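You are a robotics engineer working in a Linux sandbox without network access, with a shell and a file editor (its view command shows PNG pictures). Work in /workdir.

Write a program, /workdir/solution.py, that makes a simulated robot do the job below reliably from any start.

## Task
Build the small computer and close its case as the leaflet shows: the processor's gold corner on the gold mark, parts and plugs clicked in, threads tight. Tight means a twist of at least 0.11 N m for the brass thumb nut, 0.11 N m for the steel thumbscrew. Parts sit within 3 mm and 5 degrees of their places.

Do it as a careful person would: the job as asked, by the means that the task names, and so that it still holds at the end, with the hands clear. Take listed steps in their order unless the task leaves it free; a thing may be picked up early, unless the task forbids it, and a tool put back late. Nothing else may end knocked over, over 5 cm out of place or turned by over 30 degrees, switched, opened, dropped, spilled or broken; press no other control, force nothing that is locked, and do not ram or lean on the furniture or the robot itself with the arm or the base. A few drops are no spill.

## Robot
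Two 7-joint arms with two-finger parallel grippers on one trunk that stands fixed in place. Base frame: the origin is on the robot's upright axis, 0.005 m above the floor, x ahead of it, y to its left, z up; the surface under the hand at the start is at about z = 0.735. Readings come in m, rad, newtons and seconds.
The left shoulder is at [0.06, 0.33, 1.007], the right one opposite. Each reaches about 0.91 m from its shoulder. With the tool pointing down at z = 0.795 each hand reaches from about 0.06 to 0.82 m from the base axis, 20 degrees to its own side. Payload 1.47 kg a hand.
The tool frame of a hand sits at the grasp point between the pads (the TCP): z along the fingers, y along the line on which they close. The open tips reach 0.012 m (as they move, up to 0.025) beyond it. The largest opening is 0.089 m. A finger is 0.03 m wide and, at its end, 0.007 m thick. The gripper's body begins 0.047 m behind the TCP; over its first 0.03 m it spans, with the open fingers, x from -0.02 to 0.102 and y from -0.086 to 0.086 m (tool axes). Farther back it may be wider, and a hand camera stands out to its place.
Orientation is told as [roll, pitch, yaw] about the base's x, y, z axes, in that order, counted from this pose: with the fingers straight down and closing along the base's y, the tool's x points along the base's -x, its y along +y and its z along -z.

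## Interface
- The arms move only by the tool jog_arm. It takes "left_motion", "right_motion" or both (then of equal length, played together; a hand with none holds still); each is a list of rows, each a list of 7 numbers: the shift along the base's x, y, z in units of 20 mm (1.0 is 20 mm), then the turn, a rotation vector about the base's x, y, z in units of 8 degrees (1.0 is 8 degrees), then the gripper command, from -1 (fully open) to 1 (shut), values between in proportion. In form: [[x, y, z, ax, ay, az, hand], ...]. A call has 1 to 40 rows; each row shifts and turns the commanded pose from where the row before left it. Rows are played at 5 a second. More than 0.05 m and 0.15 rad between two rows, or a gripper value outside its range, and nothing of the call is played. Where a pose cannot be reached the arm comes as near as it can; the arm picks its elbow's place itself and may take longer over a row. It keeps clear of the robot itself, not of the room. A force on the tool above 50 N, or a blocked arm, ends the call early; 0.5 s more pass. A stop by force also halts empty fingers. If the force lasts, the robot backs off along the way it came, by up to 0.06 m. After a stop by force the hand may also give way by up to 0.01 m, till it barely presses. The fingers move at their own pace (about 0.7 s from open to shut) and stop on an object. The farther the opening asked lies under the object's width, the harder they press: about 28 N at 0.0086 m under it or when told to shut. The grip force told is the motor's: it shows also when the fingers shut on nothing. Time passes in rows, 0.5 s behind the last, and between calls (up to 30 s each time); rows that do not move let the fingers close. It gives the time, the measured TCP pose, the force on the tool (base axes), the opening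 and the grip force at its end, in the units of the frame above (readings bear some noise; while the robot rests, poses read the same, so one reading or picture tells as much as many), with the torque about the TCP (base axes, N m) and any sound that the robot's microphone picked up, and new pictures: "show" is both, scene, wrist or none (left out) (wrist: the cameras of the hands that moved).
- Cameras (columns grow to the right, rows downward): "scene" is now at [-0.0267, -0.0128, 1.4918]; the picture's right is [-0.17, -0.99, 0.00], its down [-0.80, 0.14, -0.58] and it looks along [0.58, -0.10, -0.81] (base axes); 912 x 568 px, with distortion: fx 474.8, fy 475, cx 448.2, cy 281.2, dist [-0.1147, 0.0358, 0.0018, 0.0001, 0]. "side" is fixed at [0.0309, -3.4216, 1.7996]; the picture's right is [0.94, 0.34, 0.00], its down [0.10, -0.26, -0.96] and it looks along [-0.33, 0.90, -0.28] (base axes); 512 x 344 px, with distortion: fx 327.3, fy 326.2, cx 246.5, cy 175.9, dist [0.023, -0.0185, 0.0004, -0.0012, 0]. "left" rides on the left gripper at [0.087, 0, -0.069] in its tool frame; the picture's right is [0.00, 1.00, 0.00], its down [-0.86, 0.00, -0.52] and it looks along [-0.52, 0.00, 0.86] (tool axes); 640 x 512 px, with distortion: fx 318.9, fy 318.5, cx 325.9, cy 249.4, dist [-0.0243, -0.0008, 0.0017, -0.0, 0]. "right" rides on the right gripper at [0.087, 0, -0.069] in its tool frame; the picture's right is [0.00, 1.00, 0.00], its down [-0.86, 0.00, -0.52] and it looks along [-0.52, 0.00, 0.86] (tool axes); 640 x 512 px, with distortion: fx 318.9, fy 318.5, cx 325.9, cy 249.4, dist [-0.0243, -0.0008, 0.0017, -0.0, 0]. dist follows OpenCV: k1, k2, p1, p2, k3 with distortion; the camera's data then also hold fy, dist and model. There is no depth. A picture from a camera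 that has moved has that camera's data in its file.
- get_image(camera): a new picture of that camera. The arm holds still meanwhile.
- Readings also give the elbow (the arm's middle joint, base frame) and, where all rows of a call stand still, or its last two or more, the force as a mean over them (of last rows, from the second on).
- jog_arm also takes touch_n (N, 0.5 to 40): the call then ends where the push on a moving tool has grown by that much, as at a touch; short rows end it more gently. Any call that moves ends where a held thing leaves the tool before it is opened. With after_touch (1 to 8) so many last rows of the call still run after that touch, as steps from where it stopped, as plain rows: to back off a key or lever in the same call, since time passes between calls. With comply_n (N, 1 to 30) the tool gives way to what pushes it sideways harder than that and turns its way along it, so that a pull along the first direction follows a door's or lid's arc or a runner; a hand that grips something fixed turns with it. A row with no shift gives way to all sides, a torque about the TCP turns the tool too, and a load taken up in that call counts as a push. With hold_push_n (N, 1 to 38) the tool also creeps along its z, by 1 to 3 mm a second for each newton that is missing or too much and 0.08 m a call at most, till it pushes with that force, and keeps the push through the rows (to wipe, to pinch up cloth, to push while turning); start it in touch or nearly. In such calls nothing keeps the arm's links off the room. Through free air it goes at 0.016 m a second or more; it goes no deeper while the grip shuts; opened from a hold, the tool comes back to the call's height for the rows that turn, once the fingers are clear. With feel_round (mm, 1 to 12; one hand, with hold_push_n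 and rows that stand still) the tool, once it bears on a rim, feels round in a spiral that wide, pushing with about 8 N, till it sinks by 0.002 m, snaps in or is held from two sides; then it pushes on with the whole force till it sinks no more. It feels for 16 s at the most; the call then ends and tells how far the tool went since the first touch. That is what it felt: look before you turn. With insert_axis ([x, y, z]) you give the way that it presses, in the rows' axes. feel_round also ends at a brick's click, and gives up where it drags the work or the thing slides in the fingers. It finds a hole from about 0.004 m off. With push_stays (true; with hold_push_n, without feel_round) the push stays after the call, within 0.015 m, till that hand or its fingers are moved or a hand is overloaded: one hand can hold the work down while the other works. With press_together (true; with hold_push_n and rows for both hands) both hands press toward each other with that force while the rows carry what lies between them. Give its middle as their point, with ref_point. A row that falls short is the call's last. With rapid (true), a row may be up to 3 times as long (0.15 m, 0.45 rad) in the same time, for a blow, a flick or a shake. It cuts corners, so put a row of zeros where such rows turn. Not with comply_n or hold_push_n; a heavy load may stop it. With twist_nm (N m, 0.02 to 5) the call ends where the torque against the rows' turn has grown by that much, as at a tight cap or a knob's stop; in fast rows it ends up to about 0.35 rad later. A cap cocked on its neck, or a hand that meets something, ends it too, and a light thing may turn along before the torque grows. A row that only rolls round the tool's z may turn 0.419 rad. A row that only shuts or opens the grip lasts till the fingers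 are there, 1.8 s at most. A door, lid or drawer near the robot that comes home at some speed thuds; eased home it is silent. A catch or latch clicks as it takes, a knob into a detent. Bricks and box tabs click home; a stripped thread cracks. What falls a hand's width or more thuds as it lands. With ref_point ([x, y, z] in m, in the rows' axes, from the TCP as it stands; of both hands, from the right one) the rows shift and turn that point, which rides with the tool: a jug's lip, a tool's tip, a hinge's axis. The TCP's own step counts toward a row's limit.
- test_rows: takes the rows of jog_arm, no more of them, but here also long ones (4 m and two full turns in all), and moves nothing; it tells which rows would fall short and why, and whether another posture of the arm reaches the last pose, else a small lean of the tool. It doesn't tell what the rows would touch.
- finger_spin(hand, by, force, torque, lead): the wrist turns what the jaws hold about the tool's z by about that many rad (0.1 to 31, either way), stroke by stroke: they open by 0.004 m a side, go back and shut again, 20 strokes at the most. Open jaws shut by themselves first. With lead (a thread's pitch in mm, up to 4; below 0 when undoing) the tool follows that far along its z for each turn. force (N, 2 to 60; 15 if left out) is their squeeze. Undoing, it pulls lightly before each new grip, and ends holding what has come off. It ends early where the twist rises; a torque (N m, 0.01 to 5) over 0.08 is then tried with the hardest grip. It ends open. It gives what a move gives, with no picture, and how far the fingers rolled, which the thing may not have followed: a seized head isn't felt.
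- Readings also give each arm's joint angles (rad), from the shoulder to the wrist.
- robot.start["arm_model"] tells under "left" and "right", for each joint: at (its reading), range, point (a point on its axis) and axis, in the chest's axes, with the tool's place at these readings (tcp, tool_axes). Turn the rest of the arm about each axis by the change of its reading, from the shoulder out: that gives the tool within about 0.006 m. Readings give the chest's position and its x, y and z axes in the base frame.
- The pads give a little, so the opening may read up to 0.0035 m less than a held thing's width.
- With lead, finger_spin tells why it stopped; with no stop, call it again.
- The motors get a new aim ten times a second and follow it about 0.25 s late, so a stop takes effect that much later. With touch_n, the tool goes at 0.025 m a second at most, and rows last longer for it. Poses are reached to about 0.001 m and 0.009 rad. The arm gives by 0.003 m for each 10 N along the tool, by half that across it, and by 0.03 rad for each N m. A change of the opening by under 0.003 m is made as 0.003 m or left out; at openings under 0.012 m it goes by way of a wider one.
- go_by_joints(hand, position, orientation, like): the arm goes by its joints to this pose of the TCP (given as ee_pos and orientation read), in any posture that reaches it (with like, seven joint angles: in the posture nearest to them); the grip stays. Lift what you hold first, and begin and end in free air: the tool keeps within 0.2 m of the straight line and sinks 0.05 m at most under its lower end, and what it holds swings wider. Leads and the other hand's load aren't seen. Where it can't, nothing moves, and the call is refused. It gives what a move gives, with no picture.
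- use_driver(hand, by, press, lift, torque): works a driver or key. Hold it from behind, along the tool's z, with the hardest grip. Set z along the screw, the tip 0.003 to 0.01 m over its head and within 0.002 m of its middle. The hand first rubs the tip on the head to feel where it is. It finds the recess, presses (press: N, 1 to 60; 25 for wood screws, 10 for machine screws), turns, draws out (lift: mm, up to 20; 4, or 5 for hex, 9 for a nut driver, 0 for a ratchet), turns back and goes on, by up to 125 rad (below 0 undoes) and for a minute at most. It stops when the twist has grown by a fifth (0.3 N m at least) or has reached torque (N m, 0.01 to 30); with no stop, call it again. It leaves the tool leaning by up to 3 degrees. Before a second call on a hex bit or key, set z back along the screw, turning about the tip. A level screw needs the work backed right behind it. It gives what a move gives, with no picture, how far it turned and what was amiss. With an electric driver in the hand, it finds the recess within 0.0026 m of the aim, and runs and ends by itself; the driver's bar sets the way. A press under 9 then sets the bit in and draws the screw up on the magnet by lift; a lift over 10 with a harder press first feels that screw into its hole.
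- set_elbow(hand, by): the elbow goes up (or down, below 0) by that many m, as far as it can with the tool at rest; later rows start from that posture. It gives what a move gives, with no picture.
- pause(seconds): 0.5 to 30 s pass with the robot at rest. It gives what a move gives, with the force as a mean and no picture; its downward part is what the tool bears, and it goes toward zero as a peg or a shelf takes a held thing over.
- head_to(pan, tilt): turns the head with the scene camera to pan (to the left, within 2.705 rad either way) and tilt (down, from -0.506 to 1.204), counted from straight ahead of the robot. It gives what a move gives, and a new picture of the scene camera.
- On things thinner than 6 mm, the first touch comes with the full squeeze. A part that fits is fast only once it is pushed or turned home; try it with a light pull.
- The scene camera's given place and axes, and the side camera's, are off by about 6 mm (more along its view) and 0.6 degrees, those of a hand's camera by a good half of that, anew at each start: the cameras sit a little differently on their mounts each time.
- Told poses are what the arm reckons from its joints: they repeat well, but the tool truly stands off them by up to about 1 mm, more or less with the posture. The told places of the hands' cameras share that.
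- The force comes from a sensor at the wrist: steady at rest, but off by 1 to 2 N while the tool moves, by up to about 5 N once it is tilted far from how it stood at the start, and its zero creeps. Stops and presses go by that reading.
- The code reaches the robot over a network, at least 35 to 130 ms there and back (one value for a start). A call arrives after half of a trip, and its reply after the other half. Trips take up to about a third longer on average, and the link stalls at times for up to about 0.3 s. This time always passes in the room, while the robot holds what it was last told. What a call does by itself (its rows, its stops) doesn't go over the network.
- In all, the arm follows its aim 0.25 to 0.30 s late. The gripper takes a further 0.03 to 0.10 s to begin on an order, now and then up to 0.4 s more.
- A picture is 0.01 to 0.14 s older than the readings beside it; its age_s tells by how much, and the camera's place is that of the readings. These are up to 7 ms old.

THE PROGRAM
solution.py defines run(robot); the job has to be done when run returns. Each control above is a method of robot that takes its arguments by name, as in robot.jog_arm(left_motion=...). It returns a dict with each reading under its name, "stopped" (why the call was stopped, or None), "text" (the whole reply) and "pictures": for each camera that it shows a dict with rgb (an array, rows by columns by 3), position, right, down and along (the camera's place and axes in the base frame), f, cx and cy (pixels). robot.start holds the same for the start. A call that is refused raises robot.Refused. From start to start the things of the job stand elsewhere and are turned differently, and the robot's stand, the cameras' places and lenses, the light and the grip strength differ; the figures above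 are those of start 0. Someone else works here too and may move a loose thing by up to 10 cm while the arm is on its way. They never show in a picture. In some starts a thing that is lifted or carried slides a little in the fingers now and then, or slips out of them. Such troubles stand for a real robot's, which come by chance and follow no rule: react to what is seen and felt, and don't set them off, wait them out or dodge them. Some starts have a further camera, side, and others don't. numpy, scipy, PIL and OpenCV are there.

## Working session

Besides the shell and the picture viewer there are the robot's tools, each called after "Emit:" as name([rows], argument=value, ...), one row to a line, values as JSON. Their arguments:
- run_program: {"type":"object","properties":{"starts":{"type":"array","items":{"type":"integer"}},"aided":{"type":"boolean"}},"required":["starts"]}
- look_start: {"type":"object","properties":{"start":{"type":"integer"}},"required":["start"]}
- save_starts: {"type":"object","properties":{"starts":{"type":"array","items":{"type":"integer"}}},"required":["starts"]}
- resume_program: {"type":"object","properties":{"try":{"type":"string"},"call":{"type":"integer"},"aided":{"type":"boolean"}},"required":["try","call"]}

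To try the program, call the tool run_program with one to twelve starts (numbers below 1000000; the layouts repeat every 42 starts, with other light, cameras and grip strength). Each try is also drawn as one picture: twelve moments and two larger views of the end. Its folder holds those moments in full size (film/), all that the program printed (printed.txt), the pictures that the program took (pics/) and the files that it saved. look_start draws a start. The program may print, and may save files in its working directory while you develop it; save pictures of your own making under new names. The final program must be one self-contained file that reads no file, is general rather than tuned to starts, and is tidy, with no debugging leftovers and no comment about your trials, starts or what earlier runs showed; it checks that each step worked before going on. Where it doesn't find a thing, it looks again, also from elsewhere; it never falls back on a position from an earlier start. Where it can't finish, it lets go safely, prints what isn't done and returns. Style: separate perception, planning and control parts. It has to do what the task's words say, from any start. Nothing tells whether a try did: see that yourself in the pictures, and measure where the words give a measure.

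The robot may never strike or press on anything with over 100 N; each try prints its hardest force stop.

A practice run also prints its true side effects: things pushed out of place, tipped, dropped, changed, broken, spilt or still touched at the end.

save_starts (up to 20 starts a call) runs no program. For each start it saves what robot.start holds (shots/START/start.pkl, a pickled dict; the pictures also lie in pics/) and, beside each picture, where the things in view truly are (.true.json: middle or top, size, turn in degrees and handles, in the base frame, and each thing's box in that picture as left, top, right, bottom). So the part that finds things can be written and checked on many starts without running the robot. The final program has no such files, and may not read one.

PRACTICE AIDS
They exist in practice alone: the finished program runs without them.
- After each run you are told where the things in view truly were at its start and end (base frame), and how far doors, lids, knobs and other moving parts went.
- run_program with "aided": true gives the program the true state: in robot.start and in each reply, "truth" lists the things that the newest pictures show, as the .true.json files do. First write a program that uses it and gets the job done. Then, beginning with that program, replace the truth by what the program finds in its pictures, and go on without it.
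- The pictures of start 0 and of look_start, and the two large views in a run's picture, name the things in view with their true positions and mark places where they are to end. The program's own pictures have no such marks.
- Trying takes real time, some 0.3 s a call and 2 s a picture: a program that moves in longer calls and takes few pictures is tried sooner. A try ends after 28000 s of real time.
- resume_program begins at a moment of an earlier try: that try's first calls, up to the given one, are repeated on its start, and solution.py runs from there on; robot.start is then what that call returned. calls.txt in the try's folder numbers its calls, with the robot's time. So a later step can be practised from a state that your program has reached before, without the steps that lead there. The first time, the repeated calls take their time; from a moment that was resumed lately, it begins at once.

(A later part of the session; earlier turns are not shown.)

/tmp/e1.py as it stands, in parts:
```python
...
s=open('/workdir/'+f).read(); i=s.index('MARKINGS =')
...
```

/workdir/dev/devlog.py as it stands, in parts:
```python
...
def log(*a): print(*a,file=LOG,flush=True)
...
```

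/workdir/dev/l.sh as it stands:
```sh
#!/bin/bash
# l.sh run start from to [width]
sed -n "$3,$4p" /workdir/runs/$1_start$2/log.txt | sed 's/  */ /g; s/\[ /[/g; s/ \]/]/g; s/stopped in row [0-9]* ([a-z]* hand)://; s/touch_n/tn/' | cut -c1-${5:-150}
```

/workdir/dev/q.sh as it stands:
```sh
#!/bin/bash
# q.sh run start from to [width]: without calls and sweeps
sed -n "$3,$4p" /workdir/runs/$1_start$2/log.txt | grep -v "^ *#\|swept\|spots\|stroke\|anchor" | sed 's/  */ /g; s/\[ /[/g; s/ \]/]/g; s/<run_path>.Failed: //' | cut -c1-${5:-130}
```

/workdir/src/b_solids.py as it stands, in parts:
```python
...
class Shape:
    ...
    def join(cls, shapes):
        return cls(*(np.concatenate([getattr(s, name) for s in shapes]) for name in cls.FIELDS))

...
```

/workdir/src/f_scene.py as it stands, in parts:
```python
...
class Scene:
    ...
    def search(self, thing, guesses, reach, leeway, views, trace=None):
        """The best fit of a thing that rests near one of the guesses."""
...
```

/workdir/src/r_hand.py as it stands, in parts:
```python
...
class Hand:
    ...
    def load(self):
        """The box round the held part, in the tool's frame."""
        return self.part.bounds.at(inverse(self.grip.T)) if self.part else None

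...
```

```bash
cd /workdir; cat > dev/carries.py <<'P'
import sys,glob,re,numpy as np
for d in sorted(glob.glob('/workdir/runs/%s_start*'%sys.argv[1])):
    n=d.split('start')[-1]; part=None; side=None; seq=[]; out=[]; q={}
    def flush():
        global seq
        if len(seq)>1 or any(s[1]>1000 or s[2]>2.6 for s in seq): out.append('%s@%d %s'%(part,seq[0][0],' '.join('%d/%.1f'%s[1:] for s in seq)))
        seq=[]
    for i,l in enumerate(open(d+'/log.txt'),1):
        if l.startswith('PART'): flush(); part=l[5:].split(' cpu')[0]; side=None
        if l.startswith('  pick'): flush(); side=l.split()[1][0].upper(); held=False
        m=re.match(r' +#\d+ t=[\d.]+ ([LR]) (\w+)',l)
        if m and side:
            if "'touch_n': 14" in l: held=True
            if held and m.group(1)==side and m.group(2)=='go_':
                w=float(re.search(r' w ([\d.]+)',l).group(1)); z=float(re.search(r' p \[([^\]]*)\]',l).group(1).split()[2]); t=float(re.search(r't=([\d.]+)',l).group(1))
                seq.append((i,z,t-tl))
        if m: tl=float(re.search(r't=([\d.]+)',l).group(1))
        if l.startswith(('  watch','  set aside')) or m and side and held and m.group(1)!=side and 'touch_n' in l: flush(); side=None
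    print(n,' | '.join(out))
P
python3 dev/carries.py 025 | cut -c1-700; cat src/m_paths.py
```

```text
66 processor@117 1060/2.8 1013/2.2 877/1.3 | processor@212 971/1.2 844/1.9 | cooler@255 1029/1.9 1068/1.1 1156/1.2 1247/1.2 1291/1.9 1262/2.0 1169/1.2 956/1.7 856/1.1 | rear thumb nut@300 956/2.6 873/1.9 | front thumb nut@502 890/2.7 1006/1.8 898/1.6 814/1.6 | clock cell@692 913/2.7 862/2.6 | heat sink@738 915/1.2 845/1.0 | left memory module@787 962/1.3 920/2.7 | right memory module@859 902/1.2 948/1.5 993/1.5 981/1.5 919/2.2 | sound card@931 993/1.6 958/1.8 | network card@1001 1008/1.5 959/2.1 | case fan@1061 829/2.2 867/1.9 850/2.1 849/2.1 | rear disk@1321 920/3.4 906/2.3 943/2.0 954/0.9 | middle disk@1372 993/1.3 1036/1.2 1127/1.3 1215/1.7 1244/1.1 1253/1.2 1223/1.9 1140/1.2 1041/1.9 963
67 processor@111 886/1.4 852/2.0 | cooler@151 959/2.9 866/2.0 | rear thumb nut@190 937/1.9 925/1.4 920/1.4 | front thumb nut@389 888/1.9 975/1.9 918/1.9 873/1.9 | clock cell@570 922/1.3 871/1.0 | heat sink@615 956/1.6 1095/1.4 968/2.6 854/2.5 | left memory module@682 971/1.3 928/1.6 | right memory module@747 971/1.3 927/1.6 | sound card@814 994/1.4 969/1.9 | network card@876 987/1.4 968/1.2 | network card@1054 929/2.0 871/1.9 | case fan@1162 905/1.5 843/1.4 | case fan@1349 888/4.1 994/2.5 951/1.5 906/1.6 | case fan@1529 1053/2.0 892/1.4 | case fan@1660 965/1.7 1011/1.8 929/1.7 874/1.7 | case fan@1797 967/1.8 1014/1.5 931/1.7 874/1.7 | case fan@1942 960/1.9 1005/1.7 927/1.6 873/1.5 | rear dis
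68 processor@116 895/1.3 844/1.1 | cooler@155 850/1.7 860/1.4 899/1.4 925/1.5 933/1.3 913/2.3 858/1.8 | rear thumb nut@239 903/1.3 969/1.3 900/1.2 850/1.2 | front thumb nut@469 1008/1.5 894/1.7 884/1.2 907/1.2 | clock cell@666 913/1.2 863/1.9 | heat sink@734 892/1.6 846/1.5 | left memory module@798 1021/1.6 919/2.4 | right memory module@868 992/2.3 921/2.4 | sound card@936 943/1.2 960/1.2 | network card@996 932/1.2 959/1.9 | case fan@1056 951/1.7 848/1.8 | rear disk@1279 932/1.5 954/4.6 | middle disk@1324 1004/2.4 964/1.4 | front disk@1380 984/2.4 1086/2.0 1035/1.9 963/1.8 | left thumbscrew@1485 988/1.8 1146/1.4 1022/2.8 966/2.0 918/1.8 | right thumbscrew@1689 874/1.5 982/1.5 896/1.5
69 processor@119 880/1.3 846/1.9 | cooler@164 900/1.3 860/2.0 | rear thumb nut@207 884/1.2 865/2.0 | front thumb nut@388 843/1.3 894/1.3 894/1.6 | clock cell@581 886/2.5 866/2.7 | heat sink@661 898/1.7 848/1.6 | left memory module@724 966/1.8 922/1.5 | right memory module@794 1038/2.3 923/2.0 | sound card@867 943/1.1 961/1.9 | network card@971 943/1.2 961/1.0 | case fan@1034 880/3.9 871/1.6 | rear disk@1288 995/1.4 957/2.9 | middle disk@1342 995/1.4 1166/1.9 967/2.5 | front disk@1416 1006/2.3 966/1.7 | hood@1470 963/1.7 816/1.5 | left thumbscrew@1538 1018/3.4 1039/1.2 1073/1.1 991/1.2 917/1.2 | right thumbscrew@1722 898/2.8 942/1.2 997/1.1 951/1.3 917/1.2
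70 processor@114 911/1.4 858/1.1 | rear thumb nut@195 842/3.5 896/1.8 888/1.8 868/1.8 | front thumb nut@378 845/3.6 856/1.6 868/1.5 | clock cell@560 930/1.6 877/1.2 | heat sink@632 878/1.6 939/1.4 968/1.2 987/1.1 991/1.8 859/1.9 | left memory module@717 1101/1.6 1018/1.4 934/1.2 | right memory module@783 1043/1.9 | right memory module@818 953/2.4 839/2.4
71 cooler@156 926/2.2 1017/2.0 856/1.3 | rear thumb nut@198 909/2.5 870/1.6 838/1.6 | front thumb nut@380 841/1.7 893/1.6 844/2.5 | clock cell@561 882/2.8 862/2.8 | heat sink@611 937/2.0 845/1.9 | left memory module@687 1088/1.7 1005/1.4 920/2.0 | right memory module@758 964/1.5 1088/1.3 920/2.3 | sound card@826 984/1.7 960/1.8 | network card@891 980/1.7 960/1.1 | case fan@956 1017/3.6 944/1.5 914/1.7 877/2.3 855/1.6 | rear disk@1226 986/1.5 988/2.3 984/2.3 972/2.2 954/2.2 | middle disk@1285 972/1.8 963/1.4 1027/2.1 1051/1.8 1026/2.1 964/2.0 | front disk@1334 971/3.8 965/3.0 | left thumbscrew@1409 955/3.1 979/2.2 908/2.3 | right thumbscrew@1598 1072/4.2 1021/1.7 916/1.7
72 processor@115 878/1.2 845/1.2 | cooler@181 1051/1.9 1070/1.8 1118/1.5 1146/1.2 1133/1.5 1077/1.3 958/1.6 858/1.2 | rear thumb nut@230 917/2.5 998/2.2 863/1.5 | front thumb nut@423 875/1.9 947/1.5 837/2.4 | clock cell@606 915/2.8 863/2.6 | heat sink@686 910/1.9 907/2.0 917/2.1 846/1.0 | left memory module@748 964/1.3 943/3.8 923/3.7 | right memory module@817 1036/3.9 921/3.6 | sound card@885 985/2.4 961/1.8 | sound card@1005 874/3.7 966/1.9 913/1.7 875/1.8 | network card@1287 981/1.8 960/1.0 | case fan@1356 909/1.8 855/1.5 | case fan@1453 896/4.1 921/1.5 997/1.7 1092/1.9 1159/1.5 1166/1.6 1102/1.5 990/1.6 874/1.7 | rear disk@1812 994/1.4 1033/1.2 1117/1.2 1201/1.2 1237/2.0 1208/2.1 1129/2.
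73 processor@110 889/1.2 856/1.2 | cooler@155 1042/1.8 1064/2.2 868/1.6 | rear thumb nut@199 1108/2.1 999/2.2 852/1.5 | front thumb nut@381 875/2.7 967/1.4 846/1.9 | clock cell@565 919/2.7 873/2.4 | heat sink@605 886/1.7 857/1.6 | left memory module@682 1099/1.6 930/1.5 | right memory module@750 1053/2.3 931/1.3 | sound card@821 995/2.1 971/1.8 | network card@881 991/1.4 972/1.8 | case fan@943 863/2.3 896/2.2 876/2.1 866/2.1 | rear disk@1199 1003/1.4 965/2.9 | middle disk@1244 943/2.3 1033/1.8 974/2.0 | front disk@1299 1015/2.2 975/1.3 | left thumbscrew@1375 906/3.1 998/1.7 926/1.5 | left thumbscrew@1512 912/2.0 936/3.9 | right thumbscrew@1685 1026/3.6 991/2.3 936/1.4
84 processor@114 1086/3.1 1077/2.3 1026/1.9 989/1.2 979/1.1
85 processor@116 883/1.3 849/1.4 | cooler@159 904/1.8 863/1.5 | rear thumb nut@198 896/1.8 847/1.6 | front thumb nut@394 850/2.2 895/2.2 878/2.2 852/2.2 | clock cell@600 849/2.9 868/2.8 | heat sink@652 911/2.1 851/1.9 | left memory module@702 968/1.9 927/1.6 | right memory module@800 982/1.6 926/2.2 | sound card@869 991/2.4 964/1.1 | network card@934 984/1.4 965/1.2 | case fan@996 898/4.1 863/1.9 | rear disk@1208 999/1.5 959/2.9 | middle disk@1266 1092/2.3 970/3.7 | front disk@1323 1052/3.7 970/3.7 | left thumbscrew@1401 987/1.9 1093/1.7 1045/1.6 999/1.7 952/1.6 902/2.0 | right thumbscrew@1590 899/2.9 941/1.5 995/1.3 953/1.9 | right thumbscrew@1647 976/5.5 1063/2.0 1025/1.9 990/1.8 | right t
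86 processor@111 933/1.5 850/1.2 | cooler@156 914/3.2 865/2.1 | rear thumb nut@229 989/1.8 920/1.6 845/2.3 | front thumb nut@411 849/2.1 840/2.3 842/1.6 | clock cell@588 902/1.3 869/1.8 | heat sink@637 873/1.1 852/1.1 | left memory module@687 1029/1.4 926/1.8 | right memory module@756 1046/1.9 928/1.3 | sound card@825 948/1.2 966/2.3 | network card@885 948/1.4 966/1.1 | case fan@946 839/3.7 892/1.6 884/1.7 872/1.8 | rear disk@1199 992/1.3 1040/2.3 1051/1.5 960/2.2 | middle disk@1255 1119/2.0 1120/1.5 1097/1.5 971/2.3 | front disk@1316 1094/2.3 1036/1.7 970/1.8 | hood@1365 961/2.5 802/2.0 | left thumbscrew@1481 945/2.2 924/1.9 | right thumbscrew@1678 911/1.6 1019/1.4 991/1.6 964/1.6 | right t
87 processor@116 918/1.7 928/1.8 858/1.1 | processor@154 953/1.6 1073/1.3 856/1.5 | cooler@191 935/1.7 1008/1.5 1057/1.2 1038/1.6 970/1.6 870/1.4 | rear thumb nut@240 1077/1.9 967/1.5 975/2.1 905/1.7 | front thumb nut@441 853/2.4 858/1.7 | clock cell@626 924/2.7 874/2.7 | heat sink@666 873/1.6 934/1.2 992/1.2 1071/1.5 1089/1.4 977/2.0 858/1.3 | left memory module@719 1099/2.4 933/2.4 | right memory module@788 928/1.4 1015/2.1 931/3.1 | sound card@856 997/2.3 971/1.8 | network card@916 944/1.3 971/2.2 | case fan@976 925/1.8 860/1.7 | rear disk@1196 1066/1.6 1042/3.5 965/3.6 | middle disk@1253 979/1.7 974/1.5 1057/2.3 976/2.3 | front disk@1303 986/3.7 976/3.5 | left thumbscrew@1393 964/3.0 110
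HAND_BALLS = np.array([(0, side * y, z, r) for side in (-1, 1)
                       for y, z, r in ((0.015, 0.005, 0.025), (0.04, -0.005, 0.025), (0.06, -0.055, 0.03))]
                      + [(0, 0, -0.09, 0.055), (0.094, 0, -0.082, 0.025)])
SHOULDER_BALLS = (0, 0.11), (0.14, 0.06)  # depth under the shoulder and radius
FOLLOW_LIMIT = 1.0  # rad that a joint may turn while the tool goes straight from one pose to the next
LOADED_SWAY = 0.07  # rad that a loaded tool may stray from the shortest turn; beyond that the robot picks a way of its own


class Reach:
    """Postures and joint paths of one arm that keep off the obstacles and off the other arm's balls."""

    def __init__(self, kinematics, obstacles, other_balls=None, load=None):
        self.kinematics, self.obstacles, self.other_balls = kinematics, obstacles, other_balls
        self.most_sway = np.pi if load is None else LOADED_SWAY
        self.hand_balls = HAND_BALLS if load is None else np.vstack([HAND_BALLS, np.c_[load.corners(), np.full(8, 0.005)]])

    def balls(self, joints):
        """Places (postures by balls) and radii of the balls of the arm, then of the hand and its load."""
        tools, places = self.kinematics.forward(joints)
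        return (np.concatenate([places, apply(tools, self.hand_balls[:, :3])], 1),
                np.r_[self.kinematics.ball_radii, self.hand_balls[:, 3]])

    def room(self, joints, with_hand=True):
        """The clearance of each ball in each posture; without the hand, that counts against the robot itself only."""
        places, radii = self.balls(joints)
        arm, room = len(self.kinematics.ball_radii), np.ones(places.shape[:2])
        count = len(radii) if with_hand else arm
        room[:, :count] = self.obstacles.distance(places[:, :count])
        for depth, radius in SHOULDER_BALLS:
            room[:, arm:] = np.minimum(room[:, arm:], np.linalg.norm(places[:, arm:] - self.kinematics.shoulder + depth * Z, axis=2) - radius)
        if self.other_balls is not None:
            others, other_radii = self.other_balls
            apart = cdist(places.reshape(-1, 3), others.reshape(-1, 3)) - np.tile(other_radii, len(others))
            room = np.minimum(room, apart.min(1).reshape(room.shape))
        return room - radii

    def hand_room(self, T):
        """The clearance of the hand and its load at a tool pose, or at each of an array of them."""
        return (self.obstacles.distance(apply(T, self.hand_balls[:, :3])) - self.hand_balls[:, 3]).min(-1)

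    def above(self, T):
        """The tool pose, raised until the hand and its load are clear of the obstacles."""
        poses = np.array([shift(z=height) @ T for height in np.arange(0, 0.25, 0.01)])
        room = self.hand_room(poses)
        return poses[np.argmax(room > min(0.02, room.max() - 0.003))]

    def strain(self, joints):
        """How awkward each posture is."""
        swivel = self.kinematics.swivel(self.kinematics.forward(joints)[1])
        return (0.5 * swivel ** 2 + 0.06 * joints[:, 2] ** 2 + 0.04 * joints[:, 4] ** 2
                + 32 * np.maximum(0, 0.25 - self.kinematics.margin(joints)) ** 2
                + 3 * np.maximum(0, 0.8 - joints[:, 3]) + 2 * np.maximum(0, 0.35 - np.abs(joints[:, 5])))

    def posture(self, poses, near=None, pull=0.05):
        """The best posture at the first pose from which the tool can go straight through the others, and its cost."""
        costs, later = 0, None
        for T in reversed(poses):
            joints = self.kinematics.postures(T)
            if not len(joints):
                return None, np.inf
            own = self.strain(joints)
            keep = np.argsort(own)[:70]
            joints, room = joints[keep], self.room(joints[keep], with_hand=False).min(1)
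            own = np.where(room > 0.005, own[keep] / len(poses) + 1500 * np.maximum(0, 0.045 - room) ** 2, np.inf)
            if later is not None:
                change = np.abs(joints[:, None] - later).max(2)
                own += (costs + np.where(change < FOLLOW_LIMIT, change ** 2, np.inf)).min(1)
            costs, later = own, joints
        if near is not None:
            costs = costs + pull * np.abs(later - near).max(1) + 0.3 * (later[:, 5] * near[5] < 0)
        return later[costs.argmin()], costs.min()

    def passable(self, start, end):
        """Whether the straight way between two postures is free."""
        room = self.room(np.linspace(start, end, 4 + int(np.abs(end - start).max() / 0.08)))
        return np.all(room > np.minimum(0.025, room[[0, -1]].min(0) - 0.004))

    def legs(self, start, end):
        """The straight way between two postures, cut into legs that are as direct as the robot demands."""
        tools, middle = self.kinematics.forward(np.linspace(start, end, 15))[0], (start + end) / 2
        tips = tools[:, :3, 3]
        if (tips[:, 2].min() > tips[[0, -1], 2].min() - 0.04 and gap(tools[7], halfway(tools[0], tools[-1]))[1] <= self.most_sway
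                and np.linalg.norm(tips - np.linspace(tips[0], tips[-1], 15), axis=1).max() < 0.17):
            return [end]
        return self.legs(start, middle) + self.legs(middle, end)

    def stopovers(self, start, end):
        """Postures near the way between two others, with the tool raised or drawn in."""
        for arm_share, roll_share in ((0, 0), (1, 1), (0.5, 0.5), (0, 1), (1, 0), (0.5, 0), (0.5, 1)):
            joints = start + (end - start) * np.r_[[arm_share] * 6, roll_share]
            T = self.kinematics.forward(joints)[0][0]
            inward = unit((0.4, self.kinematics.shoulder[1] * 0.7, T[2, 3]) - T[:3, 3])
            for offset in (0 * Z, 0.07 * Z, 0.16 * Z, -0.1 * T[:3, 2], 0.04 * Z + 0.14 * inward, 0.22 * Z + 0.12 * inward):
                options = self.kinematics.postures(shift(*offset) @ T)
                if len(options):
                    options = options[np.argsort(np.sum((options - joints) ** 2, 1))[:30]]
                    yield options[np.minimum(self.room(options).min(1), 0.04).argmax()]

    def scattered(self, start, end):
        """Easy, free postures scattered round the way between two others, most densely at its ends."""
        chance = np.random.default_rng(0)
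        shares, spreads = chance.uniform(-0.5, 1.5, (2000, 1)).clip(0, 1), chance.uniform(0.1, 0.45, (2000, 1))
        joints = start + (end - start) * shares + spreads * chance.normal(size=(2000, 7))
        easy = self.strain(joints) < 0.4 + self.strain(np.array([start, end])).max()
        return joints[easy & (self.kinematics.margin(joints) > 0.08) & (self.room(joints).min(1) > 0.045)][:150]

    def route_among(self, nodes):
        """The quickest free way from the first of some postures to the second, or None."""
        times = 0.9 + cdist(nodes, nodes)
        for _ in range(8 * len(nodes)):
            length, before = dijkstra(times, indices=0, return_predecessors=True)
            if not np.isfinite(length[1]):
                break
            path = [1]
            while path[0]:
                path.insert(0, before[path[0]])
            blocked = next((leg for leg in zip(path, path[1:]) if not self.passable(*nodes[list(leg)])), None)
            if blocked is None:
                return [joints for leg in zip(path, path[1:]) for joints in self.legs(*nodes[list(leg)])]
            times[blocked] = np.inf
        return None

    def route(self, start, end, trail, roundabout=True):
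        """Postures to pass through on the way from one to another, if any. The trail by which the arm came may lead out again."""
        if self.passable(start, end):
            return self.legs(start, end)
        nodes = np.array([start, end, *trail, *(joints for joints in self.stopovers(start, end) if self.room(joints).min() > 0.015)])
        return self.route_among(nodes) or roundabout and self.route_among(np.vstack([nodes, self.scattered(start, end)]))


def tool_to_see(target, direction, distance, toward):
    """The tool pose that puts the camera at a distance from the target, on the `toward` side of the fingers."""
    sight = facing(-direction, toward, target + direction * distance)
    return sight @ turn(Z * np.pi / 2) @ turn(X * -8 * DEG) @ inverse(CAMERA_ON_TOOL)
```

```bash
cd /workdir; cat src/k_kinematics.py; dev/l.sh 025 66 244 266 200 | grep "go_\|pick\|seat" | sed 's/err.*w / /'; python3 -c "
import pickle; s=pickle.load(open('known/66_start.pkl','rb')); print([j['range'] for j in s['arm_model']['right']['joints']] if 'joints' in s['arm_model']['right'] else s['arm_model']['right'])"
```

```text
# ======================================================================================
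# Planning: postures, paths, grasps and viewpoints
# ======================================================================================

TIGHTEST_FOLD = 2.85  # of the elbow: beyond it the wrist meets the arm's own foot
JOINT_STIFFNESS = np.array((1200, 1200, 800, 800, 800, 640, 640))
TOOL_GIVE = np.diag((0.17 * MM, 0.17 * MM, 0.3 * MM, 0.028, 0.028, 0.028))


class Kinematics:
    """Closed-form kinematics of one arm, built from the model that the robot tells."""

    def __init__(self, model, chest):
        self.at = np.array(model["at"])
        self.low, self.high = np.array(model["range"]).T
        self.high[3] = TIGHTEST_FOLD
        self.points = apply(chest, model["point"])
        self.axes = unit(np.array(model["axis"]) @ chest[:3, :3].T)
        tool_axes = Rotation.from_matrix(np.array(model["tool_axes"]).T).as_matrix()
        self.tool = chest @ pose(tool_axes, model["tcp"])
        shoulder, upper, elbow, wrist, flange = self.points[[0, 2, 3, 4, 6]]
        hinge, ahead, across = self.axes[3], self.axes[4] * np.sign(self.axes[4] @ (wrist - elbow)), self.axes[5]
        balls = [(2, elbow, 0.06), (4, wrist, 0.055), (1, shoulder - 0.07 * self.axes[1], 0.065),
                 (2, (shoulder + upper) / 2, 0.065), (3, elbow + 0.095 * hinge, 0.06),
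                 (3, wrist - 0.27 * ahead + 0.07 * hinge, 0.055), (4, wrist + 0.035 * across, 0.055),
                 (4, wrist - 0.085 * ahead + 0.035 * across, 0.05), (5, wrist - 0.02 * across, 0.055),
                 (5, flange - self.axes[6] * ((flange - wrist) @ self.axes[6]), 0.055), (5, flange, 0.05)]
        balls += [(3, wrist - back * ahead, 0.055) for back in (0.12, 0.18, 0.25)]
        self.ball_links, self.ball_places, self.ball_radii = (np.array(column) for column in zip(*balls))
        self.shoulder = shoulder

    def forward(self, joints):
        """Tool poses and the places of the balls that stand for the arm, for an array of postures."""
        angles = np.atleast_2d(joints) - self.at
        T, places = np.eye(4), np.zeros((len(angles), len(self.ball_links), 3))
        for link, (axis, point, angle) in enumerate(zip(self.axes, self.points, angles.T)):
            step = np.tile(np.eye(4), (len(angles), 1, 1))
            step[:, :3, :3] = axis_rotations(axis, angle)
            step[:, :3, 3] = point - step[:, :3, :3] @ point
            T = T @ step
            places[:, self.ball_links == link] = apply(T, self.ball_places[self.ball_links == link])
        return T @ self.tool, places

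    def give(self, joints):
        """How far the tool is shifted and turned by each newton that pushes on it."""
        T, *nudged = self.forward(joints + 1e-4 * np.eye(8, 7, -1))[0]
        J = np.array([step_between(T, other) for other in nudged]).T / 1e-4
        return (J / JOINT_STIFFNESS @ J.T + TOOL_GIVE)[:, :3]

    @staticmethod
    def _two_turns(first, second, v, w, branch):
        """Angles a, b with rot(first, a) rot(second, b) v = w for square axes (NaN if none)."""
        along_first, along_second = w @ first, v @ second
        with np.errstate(invalid="ignore"):
            across = branch * np.sqrt(np.sum(v * v, -1) - along_first ** 2 - along_second ** 2 + 1e-9)
        middle = np.outer(along_first, first) + np.outer(along_second, second) \
            + np.outer(across, np.cross(first, second))
        return angle_about(first, middle, w), angle_about(second, v, middle)

    def postures(self, T, count=150):
        """All postures within the joints' ranges that reach T, sampled along the last joint."""
        S, E, W, F = self.points[[0, 3, 4, 6]]
        a = self.axes
        t7 = np.tile(np.linspace(self.low[6], self.high[6], count) - self.at[6], 4)
        wrist_branch, shoulder_branch = np.repeat([[1, 1, -1, -1], [1, -1, 1, -1]], count, axis=1)
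        G = T @ inverse(self.tool)
        R6 = G[:3, :3] @ axis_rotations(a[6], -t7)
        reach = S - apply(G, F) - R6 @ (W - F)
        upper, fore = np.linalg.norm(S - E), np.linalg.norm(W - E)
        bend = angle_about(a[3], S - E, W - E)
        with np.errstate(invalid="ignore"):
            t4 = np.sign(bend) * np.arccos((upper ** 2 + fore ** 2 - np.sum(reach ** 2, 1)) / (2 * upper * fore)) - bend
        t5, t6 = self._two_turns(a[4], a[5], np.einsum("nji,nj->ni", R6, reach),
                                 axis_rotations(a[3], -t4) @ (S - E) + E - W, wrist_branch)
        R3 = R6 @ axis_rotations(a[5], -t6) @ axis_rotations(a[4], -t5) @ axis_rotations(a[3], -t4)
        t1, t2 = self._two_turns(a[0], a[1], np.tile(a[2], (len(t7), 1)), R3 @ a[2], shoulder_branch)
        t3 = angle_about(a[2], a[1], axis_rotations(a[1], -t2) @ axis_rotations(a[0], -t1) @ R3 @ a[1])
        middle = (self.low + self.high) / 2
        joints = middle + wrap(np.stack([t1, t2, t3, t4, t5, t6, t7], 1) + self.at - middle)
        return joints[self.margin(joints) > 0]

    def margin(self, joints):
        """How far each posture is from the nearest end of a joint's range."""
        return np.minimum(joints - self.low, self.high - joints).min(-1)

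    def swivel(self, places):
        """How far the elbow is swung from straight up, about the line from shoulder to wrist."""
        elbow, line = places[:, 0] - self.shoulder, unit(places[:, 1] - self.shoulder)
        side = unit(np.cross(Z, line))
        return np.arctan2(np.sum(elbow * side, 1), np.sum(elbow * np.cross(line, side), 1))
 #197 t=373.2 L go_ p [301.8 400.3 1086.5]  0.0 q [-0.41 -1.14 -0.01 2.62 0.15 1.29 -0.43]
 #200 t=377.2 L go_ p [523.7 428.1 1161.5]  76.0 q [0.2 -0.64 -0.36 2.48 1.59 0.21 -0.1]
 #201 t=379.8 L go_ p [319.8 317.1 904.8]  76.0 q [0.77 -0.14 -0.65 2.35 3.03 -0.91 0.21]
 #202 t=381.6 L go_ p [320.4 317.2 834.8]  76.0 q [1.78 -0.44 -1.47 2.49 2.51 -0.8 0.8]
 seat cost 0.03 open 75.9 [508.7 83.1 806.4 180. 0. 11.9]
 #208 t=390.8 L go_ p [402.3 229.2 1029.6]  58.0 q [2.25 -0.48 -1.54 1.78 2.65 -1.4 0.83]
 #209 t=391.9 L go_ p [513.8 245.4 1068.9]  58.0 q [2.07 -0.39 -1.4 1.79 2.34 -1.08 0.79]
 #210 t=393.1 L go_ p [600.4 238.3 1156.2]  58.0 q [1.87 -0.29 -1.24 1.8 2.04 -0.75 0.76]
 #211 t=394.3 L go_ p [642.5 190.5 1247.]  58.0 q [1.71 -0.24 -1.09 1.81 1.69 -0.46 0.74]
 #212 t=396.2 L go_ p [645.1 107.9 1291.7]  58.0 q [1.5 -0.15 -0.92 1.81 1.48 -0.14 0.63]
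 #213 t=398.2 L go_ p [624. 22.1 1262.7]  58.0 q [1.37 -0.08 -0.81 1.85 1.03 0.17 0.73]
 #214 t=399.4 L go_ p [590.7 -21.7 1169.4]  58.0 {'UNLIKE': [0.18, -0.0, -0.18, 0.0, -0.0, -0.0, -0.0]} q [1.31 -0. -0.77 1.86 0.7 0.48 0.71]
 #215 t=401.1 L go_ p [508.9 83.7 956.9]  58.0 q [0.75 0.15 -0.27 1.89 0.05 1.1 0.68]
 #216 t=402.2 L go_ p [509. 83.6 856.3]  58.0 q [0.61 0.28 -0.12 2.03 0.04 0.84 0.68]
 #219 t=407.4 R go_ p [375. -216.6 1041.2]  0.0 q [0.27 -0.3 0.52 2.25 -0.62 1.58 -1.32]
{'at': [1.15698, -0.28047, -0.64682, 2.10888, -0.1761, 1.26327, -2.55883], 'range': [[-3.05433, 3.05433], [-2.02458, 2.05949], [-3.05433, 3.05433], [-0.05236, 3.15905], [-3.05433, 3.05433], [-1.65806, 3.10669], [-3.05433, 3.05433]], 'point': [[0.06, -0.33, 0.0], [0.06, -0.33, 0.0], [0.0274, -0.4042, 0.2816], [0.0726, -0.3801, 0.2932], [0.3718, -0.199, 0.2621], [0.3718, -0.199, 0.2621], [0.4352, -0.1572, 0.1651]], 'axis': [[0.0, 0.0, 1.0], [-0.9156, 0.4021, 0.0], [-0.1113, -0.2534, 0.9609], [-0.4978, 0.8511, 0.1668], [0.7956, 0.5247, -0.3029], [-0.5506, 0.8348, -0.0001], [-0.0002, -0.0003, -1.0]], 'slides': [False, False, False, False, False, False, False], 'tcp': [0.4352, -0.1572, 0.0153], 'tool_axes': [[-1.0, -0.0002, 0.0002], [-0.0002, 1.0, -0.0003], [-0.0002, -0.0003, -1.0]]}
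```

```bash
cd /workdir; cat dev/fake.py dev/lab.py
```

```text
class Fake:
    """kinematic stand-in"""
    class Refused(Exception): pass
    def __init__(s,i):
        s.start=pickle.load(open(f'/workdir/shots/{i}/start.pkl' if i<12 else f'/workdir/known/{i}_start.pkl','rb')); s.d=dict(s.start,stopped=None); s.d.pop('arm_model'); s.d['pictures']=pickle.load(open('/workdir/shots/0/start.pkl','rb'))['pictures']; s.H={k:Hand(s,k,s.d) for k in('left','right')}
    def go_by_joints(s,hand,position,orientation,like): s.d.update({hand+'_ee_pos':position,hand+'_orientation':orientation,hand+'_joint angles':like}); s.d['time']+=2.5; s.d['stopped']=None; return dict(s.d)
    def jog_arm(s,**k):
        far={}
        for side,h in s.H.items():
            T=h.T
            for r in k.get(side+'_motion',[]):
                T=pose((turn(np.array(r[3:6])*8*DEG)@T)[:3,:3],T[:3,3]+np.array(r[:3])*.02); s.d[side+'_width']=max((1-r[6])*WIDEST/2,s.w.get(side,0)); s.d['time']+=.2
            if side+'_motion' in k:
                Q=h.kinematics.postures(T)
                while not len(Q): T=stepped(T,0.2*step_between(T,h.T)); Q=h.kinematics.postures(T); far['out of reach']=1
                q=Q[np.abs(Q-h.joints).max(1).argmin()]
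                s.go_by_joints(side,T[:3,3],Rotation.from_matrix((T@TOOL_DOWN)[:3,:3]).as_euler('xyz'),q); s.d['time']-=2
        s.last=str(k.keys()); return dict(s.d,stopped='twist' if 'twist_nm' in k else None,**far)
    last=''; w={}
    def finger_spin(s,**k): return dict(s.d,stopped='torque asked')
    def get_image(s,camera): return s.d
def dry(i,run,only=()):
    global save_view,ATTEMPTS
    save_view=lambda *a:None; ATTEMPTS=4
    R=Fake(i); B=Builder(R); S=B.scene; F=pickle.load(open(f'/workdir/known/{i}.pkl','rb'))[1]
    def fc(v): S.case.T=F[0]; S.bench.T=F[1]; S.leaflet.T=F[0]@shift(.18,.33); return True
    def ff(v):
        log('views',len(v))
        for t,T in zip(S.things,F): t.T=T
        return True
    S.find_case=fc; S.calibrate=lambda *v:True; S.orient=lambda *a:None; S.find_fixtures=ff; B.track_down=lambda p:False; S.find=lambda p,v,t=None:setattr(p,'astray',False) or 1; S.follow=lambda *a,**k:True; S.anchor=lambda v:[np.eye(4)]*len(v)
    g=B.grasp
    def grasp(st,p,*a): R.w[st.hand.side]=st.grip.width; return g(st,p,*a)
    B.grasp=grasp; S.settle=lambda *a:None; sd=B.screw_down; B.screw_down=lambda *a:sd(*a) or True; ph=B.press_home; B.press_home=lambda p:ph(p) or B.planner.pressing(p) is not None
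    def pr(h,*a): h.clicked=True; return 0
    B.press=pr; ld=B.lay_down
    def lay(h):
        p=h.part; ld(h); m=apply(p.T,p.middle); r=min((flat_pose(0,0,S.level,a*DEG)@r for r in p.rests for a in range(0,360,5)),key=lambda T:min(gap(T@w,p.T)[1] for w in p.twins)); p.T=shift(*(m-apply(r,p.middle))[:2])@r
    B.lay_down=lay
    B.survey()
    for p in S.parts:
        t=time.time(); log('PART',p.name)
        try:
            if not only or any(o in p.name for o in only): persist(B.install,p)
        except Exception as e: log('GAVEUP',p.name,e if isinstance(e,Failed) else traceback.format_exc())
        for h in B.hands: h.part=None
        p.T=S.case.T@p.seat; p.seated=True; p.home=('case',p.seat); log('  cpu %.1f'%(time.time()-t))
    log('calls',NCALL[0],'time',R.d['time']); return B
def state(i,upto=None):
    """builder with the scene of start i, parts before `upto` seated, hands parked"""
    global save_view
    save_view=lambda *a:None
    R=Fake(i); B=Builder(R); S=B.scene
    for t,T in zip(S.things,pickle.load(open(f'/workdir/known/{i}.pkl','rb'))[1]): t.T=T
    for h in B.hands: h.swing(B.planner.parked[h])
    for p in S.parts:
        if upto is None or upto in p.name: return B,S,B.planner,p
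        p.T=S.case.T@p.seat; p.seated=True; p.home=('case',p.seat)
import glob,os,sys,pickle,time
os.makedirs('/tmp/t',exist_ok=True); os.chdir('/tmp/t')
for _f in sorted(glob.glob('/workdir/src/*.py'))+['/workdir/dev/devlog.py']: exec(compile(open(_f).read(),_f,'exec'))
os.chdir('/workdir'); sys.path.insert(0,'/workdir/dev')
from tools import mont
np.set_printoptions(precision=2,suppress=True,linewidth=200,legacy='1.25')
log=print
def load_view(f,mounts=None):
    d=pickle.load(open(f,'rb')); v=View.__new__(View); v.touch=None; v.__dict__.update(d); v.blinds=Shape(*d['blinds']); v.mount=np.eye(4) if mounts is None else mounts[v.side]; v.name=os.path.basename(f)[2:-4]; v.n=int(v.name.split('_')[0]); return v
def load_run(run,mounts=None,pat='*'):
    return sorted((load_view(f,mounts) for f in glob.glob(f'/workdir/runs/{run}/v_{pat}.pkl')),key=lambda v:v.n)
def gam(im,g=0.7): return (255*(im/255.)**g).astype(np.uint8)
def upright(v,im):
    d=v.T[2,:2] if v.T[2,2]>-0.95 else v.T[0,:2]
    if abs(d[1])>abs(d[0]): return np.ascontiguousarray(im if d[1]<0 else im[::-1,::-1])
    return np.ascontiguousarray(np.rot90(im,1 if d[0]>0 else -1))
def onz(v,uv,z):
    n=cv2.undistortPoints(np.array(uv,float).reshape(-1,1,2),v.K,v.dist).reshape(-1,2); r=np.c_[n,np.ones(len(n))]@v.T[:3,:3].T
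    return v.eye+r*((z-v.eye[2])/r[:,2])[:,None]
def overlay(v,S,scenery,scale=3,g=0.7,crop=None,pad=8,size=None,dots=True):
    e=Edges(v,S,scenery,2.5)
    if not len(e.points): crop=crop or (0,0,640,512)
    x0,y0,x1,y1=crop or (*np.maximum(e.pixels.min(0)-pad,0).astype(int),*(e.pixels.max(0)+pad).astype(int))
    if size: scale=size/max(x1-x0,y1-y0)
    im=cv2.resize(gam(v.rgb[y0:y1,x0:x1,::-1],g),None,fx=scale,fy=scale,interpolation=cv2.INTER_CUBIC)
    if len(e.points) and dots:
        pl,st=peaks(e.response(3)); ok=(st*(abs(pl)<0.8)).max(1)>0.4
        for q,o in zip((e.pixels-(x0,y0)+.5)*scale-.5,ok): cv2.circle(im,tuple((q*8).astype(int)),7 if scale>1.5 else 3,(255,255,0) if o else (255,0,255),-1,cv2.LINE_8,3)
    return upright(v,im)
```

```bash
cd /workdir; for x in "70 604" "70 784" "85 771" "85 1594" "85 1620" "86 199"; do set -- $x; echo "== $x"; dev/l.sh 025 $1 $(($2-7)) $(($2-1)) 260 | grep "#" | sed 's/err \[[^]]*\]//; s/q \[.*//; s/F \[[^]]*\]//; s/stopped (.* hand)://' | tail -5 | cut -c1-130; done; dev/q.sh 025 70 784 1060 150 | grep -v "wiggled\|pressed"
```

```text
== 70 604
 #480 t=924.7 L jog {'tn': 6} p [346.3 320.7 781.1]   w 49.9 
 #481 t=925.7 L jog p [346.3 320.7 781.2]   w 31.9 
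 #482 t=927.8 L jog {'tn': 14} p [345.9 320.7 810.8]   w 31.9 
 #483 t=928.6 L jog p [346.6 320.5 831.2]   w 31.9 
 #484 t=930.6 L go_ p [379.9 292.5 884.7]   w 0.0  the held thing left the tool {'heard': 'thud', 'UNLIKE': [-0.09, 0.01, 0.05, 0.
== 70 784
 #616 t=1123.1 L jog {'tn': 6} p [521.8 582. 796.2]   w 24.8 
 #617 t=1124.1 L jog p [521.8 581.9 796.2]   w 6.5 
 #618 t=1126.1 L jog {'tn': 14} p [521.5 581.8 826.3]   w 6.5 
 #619 t=1127.1 L jog p [521.6 581.9 846.4]   w 6.5 
 #620 t=1129.0 L go_ p [577.6 324.9 1043.5]   w 0.0  the held thing left the tool {'heard': 'thud'} 
== 85 771
 #604 t=1189.6 L jog p [671.5 249.1 843.8]   w 24.9 
 #606 t=1190.9 L jog p [671.6 252. 824.5]   w 24.9 
 #607 t=1193.7 L jog {'tn': 6} p [671.2 252.4 788.7]   w 24.9 
 #608 t=1194.8 L jog p [671.3 252.6 788.8]   w 6.4 
 #609 t=1196.5 L jog {'tn': 14} p [671.3 252.7 817.6]   w 0.0  the held thing left the tool 
== 85 1594
 #1249 t=2385.9 L jog {'tn': 14} p [253. -238.8 800.7]   w 3.6 
 #1251 t=2388.8 L go_ p [253.4 -237.8 899.6]   w 3.6 
 #1252 t=2390.3 L go_ p [357.4 -145.6 941.4]   w 3.6 
 #1253 t=2391.6 L go_ p [422.5 -46.8 995.4]   w 3.6 
 #1254 t=2393.5 L go_ p [468.6 37.1 953.8]   w 0.0  the held thing left the tool 
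== 85 1620
 #1272 t=2439.7 R jog {'tn': 6} p [468. 0.9 890.8]   w 35.6 
 #1273 t=2441.1 R jog p [467.8 1.3 890.9]   w 17.9 
 #1274 t=2443.2 R jog {'tn': 14} p [468.1 1.2 921.1]   w 17.9 
 #1275 t=2444.8 R jog p [467.5 0.7 931.]   w 17.9 
 #1276 t=2446.3 R go_ p [497.3 -22.1 961.6]   w 0.0  the held thing left the tool {'UNLIKE': [0.34, -0.02, -0.21, 0.22, 0.02, -0.2
== 86 199
 #142 t=295.6 R jog p [461.5 -334.2 809.9]   w 36.1 
 #143 t=298.2 R jog {'tn': 6} p [461.4 -334.5 775.]   w 36.1 
 #144 t=299.3 R jog p [461.5 -334.5 774.9]   w 17.9 
 #145 t=301.3 R jog {'tn': 14} p [461.8 -334.5 805.5]   w 17.9 
 #147 t=303.8 R jog p [461.4 -333.7 835.]   w 0.0  the held thing left the tool 
FAILED it slipped out of the fingers
PART right memory module cpu 95
 trace [([638, 320], 0.75)]
search card holder (0.35 s0.40 c0.60 p0.00 n1276 [530. 512. 761.])
 at home right memory module s0.24 c0.26 p-0.80 n332 [-0.14 0.3 -3.56 -1.11 -0.66 -0.03]
search right memory module (0.42 s0.33 c0.52 p0.76 n364 [663. 322. 753.]) (0.34 s0.29 c0.48 p0.70 n378 [652. 320. 753.]) (0.26 s0.26 c0.37 p0.73 n501 
search right memory module (0.64 s0.48 c0.57 p0.78 n502 [667. 319. 773.]) (0.42 s0.34 c0.51 p0.76 n412 [661. 319. 763.]) (0.42 s0.33 c0.54 p0.77 n494 
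 settle right memory module 0.54 0.53 [-0.25 -0.11 -0.1 0.03 -0.06 -0.] [0.06 -0.26 -0.11 -0.56 -0.06 -0.32]
 orient right memory module [14.55 14.14 -1.12 -1.58]
 pick left 6 cost 7.37 width 34.0 open 51.9 [705.8 319.1 807.8 178.8 -14. -0.4]
 follow right memory module near 0.57 far 0.64 c 0.55 n 211 moved [8.46 0.38 2.24 0.66 0.74 0.17]
 pick left 6 cost 7.45 width 34.0 open 51.9 [632.8 319.6 773.4 179.5 0. -0.5]
 follow right memory module near 0.58 far 0.58 c 0.53 n 275 moved [0.12 -0.03 2.05 1.45 -1.04 0.36]
 follow right memory module near 0.76 far 0.75 c 0.45 n 337 moved [-0.59 1.01 1.04 2.27 -0.63 -1.06]
 hand over 2 cost 4.97 + 0.72 [478.4 300.5 840.2 -141.7 -11.9 -164.9] [441.6 271.9 868.6 -141.8 12.5 -15.8]
 follow right memory module near 0.95 far 0.95 c 0.78 n 103 moved [-0.87 -0.45 -0.35 0.38 0.27 -0.16]
 seat cost 1.75 open 13.0 [494. 69.4 808.4 -179.9 -21.7 -179.2]
 watch 
 follow right memory module near 0.68 far 0.67 c 0.59 n 292 moved [-0.33 -0.16 -0.37 0.57 0.96 0.18]
 orient right memory module [17.4 17.04 9.2 9.2]
 over seat [0.74 -0.75 27.19 -0.49 0.92 0.19]
 down? [-0.45 0.31 16.62 0.05 0.3 0.15]
 down? [-0.34 -0.15 15.58 -0.06 -0.11 0.02]
 FELT right memory module [-0.2 -0.64 3.61 -0.22 0.24 -0.15]
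 follow right memory module near 0.66 far 0.65 c 0.62 n 225 moved [0.17 -0.24 0.4 -0.55 -0.32 0.06]
 orient right memory module [14.73 12.73 7.34 7.35]
 follow right memory module near 0.86 far 0.87 c 0.45 n 259 moved [-0.22 0.47 3.62 2.57 -0.47 -0.2]
 RESULT right memory module [-0.06 1.23 3.63 2.56 -0.5 -0.2]
 top at [-0.11 -0.35 -3.77 0.12 -0.01 0.09]
FAILED the right memory module is not fast in its seat
PART right memory module cpu 114
 trace [([515, 68], 0.54), ([566, 311], 0.39)]
 at home right memory module s0.75 c0.69 p0.83 n382 [-0.09 -0.73 2.25 -0.49 -0.43 -0.22]
search right memory module (0.60 s0.47 c0.50 p0.86 n541 [489. 66. 793.]) (0.49 s0.55 c0.41 p0.38 n362 [488. 71. 791.]) (0.46 s0.51 c0.36 p0.54 n320 [4
search right memory module (0.51 s0.49 c0.45 p0.54 n399 [488. 55. 775.]) (0.45 s0.51 c0.39 p0.40 n335 [488. 72. 790.]) (0.40 s0.40 c0.39 p0.67 n444 [4
 orient right memory module [27.75 27.75 27. 30.92]
 pick right 6 cost 6.91 width 1.4 open 19.3 [487.5 69.3 829.6 -179.5 0. -179.4]
 follow right memory module near 0.50 far 0.50 c 0.37 n 228 moved [-0.27 0.46 -0.11 0. 0. -0.02]
FAILED the fingers missed it
PART right memory module cpu 124
 trace [([515, 71], 0.52), ([566, 314], 0.35)]
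 at home right memory module s0.66 c0.59 p0.85 n564 [0.26 -0.16 -2.77 0.79 -0.58 0.29]
search right memory module (0.52 s0.58 c0.43 p0.33 n277 [487. 54. 766.]) (0.48 s0.53 c0.36 p0.56 n364 [488. 74. 797.]) (0.35 s0.32 c0.42 p0.73 n412 [4
search right memory module (0.64 s0.56 c0.47 p0.67 n518 [483. 76. 789.]) (0.48 s0.51 c0.37 p0.57 n369 [487. 73. 796.]) (0.47 s0.53 c0.36 p0.47 n321 [4
 orient right memory module [32.77 28.61 27.97 27.97]
 pick right 6 cost 7.93 width 1.4 open 19.3 [487.7 69.7 830.2 179.2 0. 0.5]
 follow right memory module near 0.40 far 0.40 c 0.17 n 228 moved [-0.58 0.58 -0.02 -0. 0. -0.18]
FAILED the fingers missed it
PART right memory module cpu 135
 trace [([518, 68], 0.53), ([566, 311], 0.39)]
 at home right memory module s0.56 c0.59 p0.85 n571 [0.14 -0.21 -3.87 0.17 -0.44 0.23]
search right memory module (0.50 s0.54 c0.38 p0.55 n376 [487. 73. 795.]) (0.48 s0.51 c0.39 p0.53 n361 [483. 72. 795.]) (0.47 s0.42 c0.39 p0.84 n482 [4
search right memory module (0.43 s0.35 c0.49 p0.81 n469 [492. 65. 775.]) (0.43 s0.36 c0.46 p0.81 n536 [495. 64. 794.]) (0.39 s0.38 c0.41 p0.64 n433 [4
 orient right memory module [32.26 26.92 28.21 28.2]
 pick left 6 cost 8.90 width 1.4 open 19.3 [487.8 69.4 831.3 179.8 0. 0.5]
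 follow right memory module near 0.40 far 0.40 c 0.21 n 226 moved [0.43 -0.07 -0.03 0. -0. 0.04]
FAILED the fingers missed it
PART right memory module cpu 146
 trace [([467, 68], 0.52), ([563, 314], 0.34)]
 at home right memory module s0.66 c0.60 p0.85 n573 [0.33 -0.29 -2.67 0.98 -0.5 0.27]
search right memory module (0.48 s0.52 c0.36 p0.59 n371 [487. 74. 797.]) (0.36 s0.50 c0.46 p0.77 n455 [487. 72. 793.])
search right memory module (0.42 s0.43 c0.38 p0.64 n442 [488. 63. 790.]) (0.41 s0.45 c0.36 p0.55 n419 [487. 74. 801.]) (0.40 s0.47 c0.41 p0.30 n268 [4
 orient right memory module [33.59 28. 30.42 30.42]
 pick left 6 cost 9.95 width 1.4 open 19.3 [487.6 69.6 830.1 -179. 0. -179.5]
 follow right memory module near 0.49 far 0.49 c 0.46 n 228 moved [-0.71 0.38 -0.09 -0. 0.01 0.01]
FAILED the fingers missed it
PART right memory module cpu 168
```

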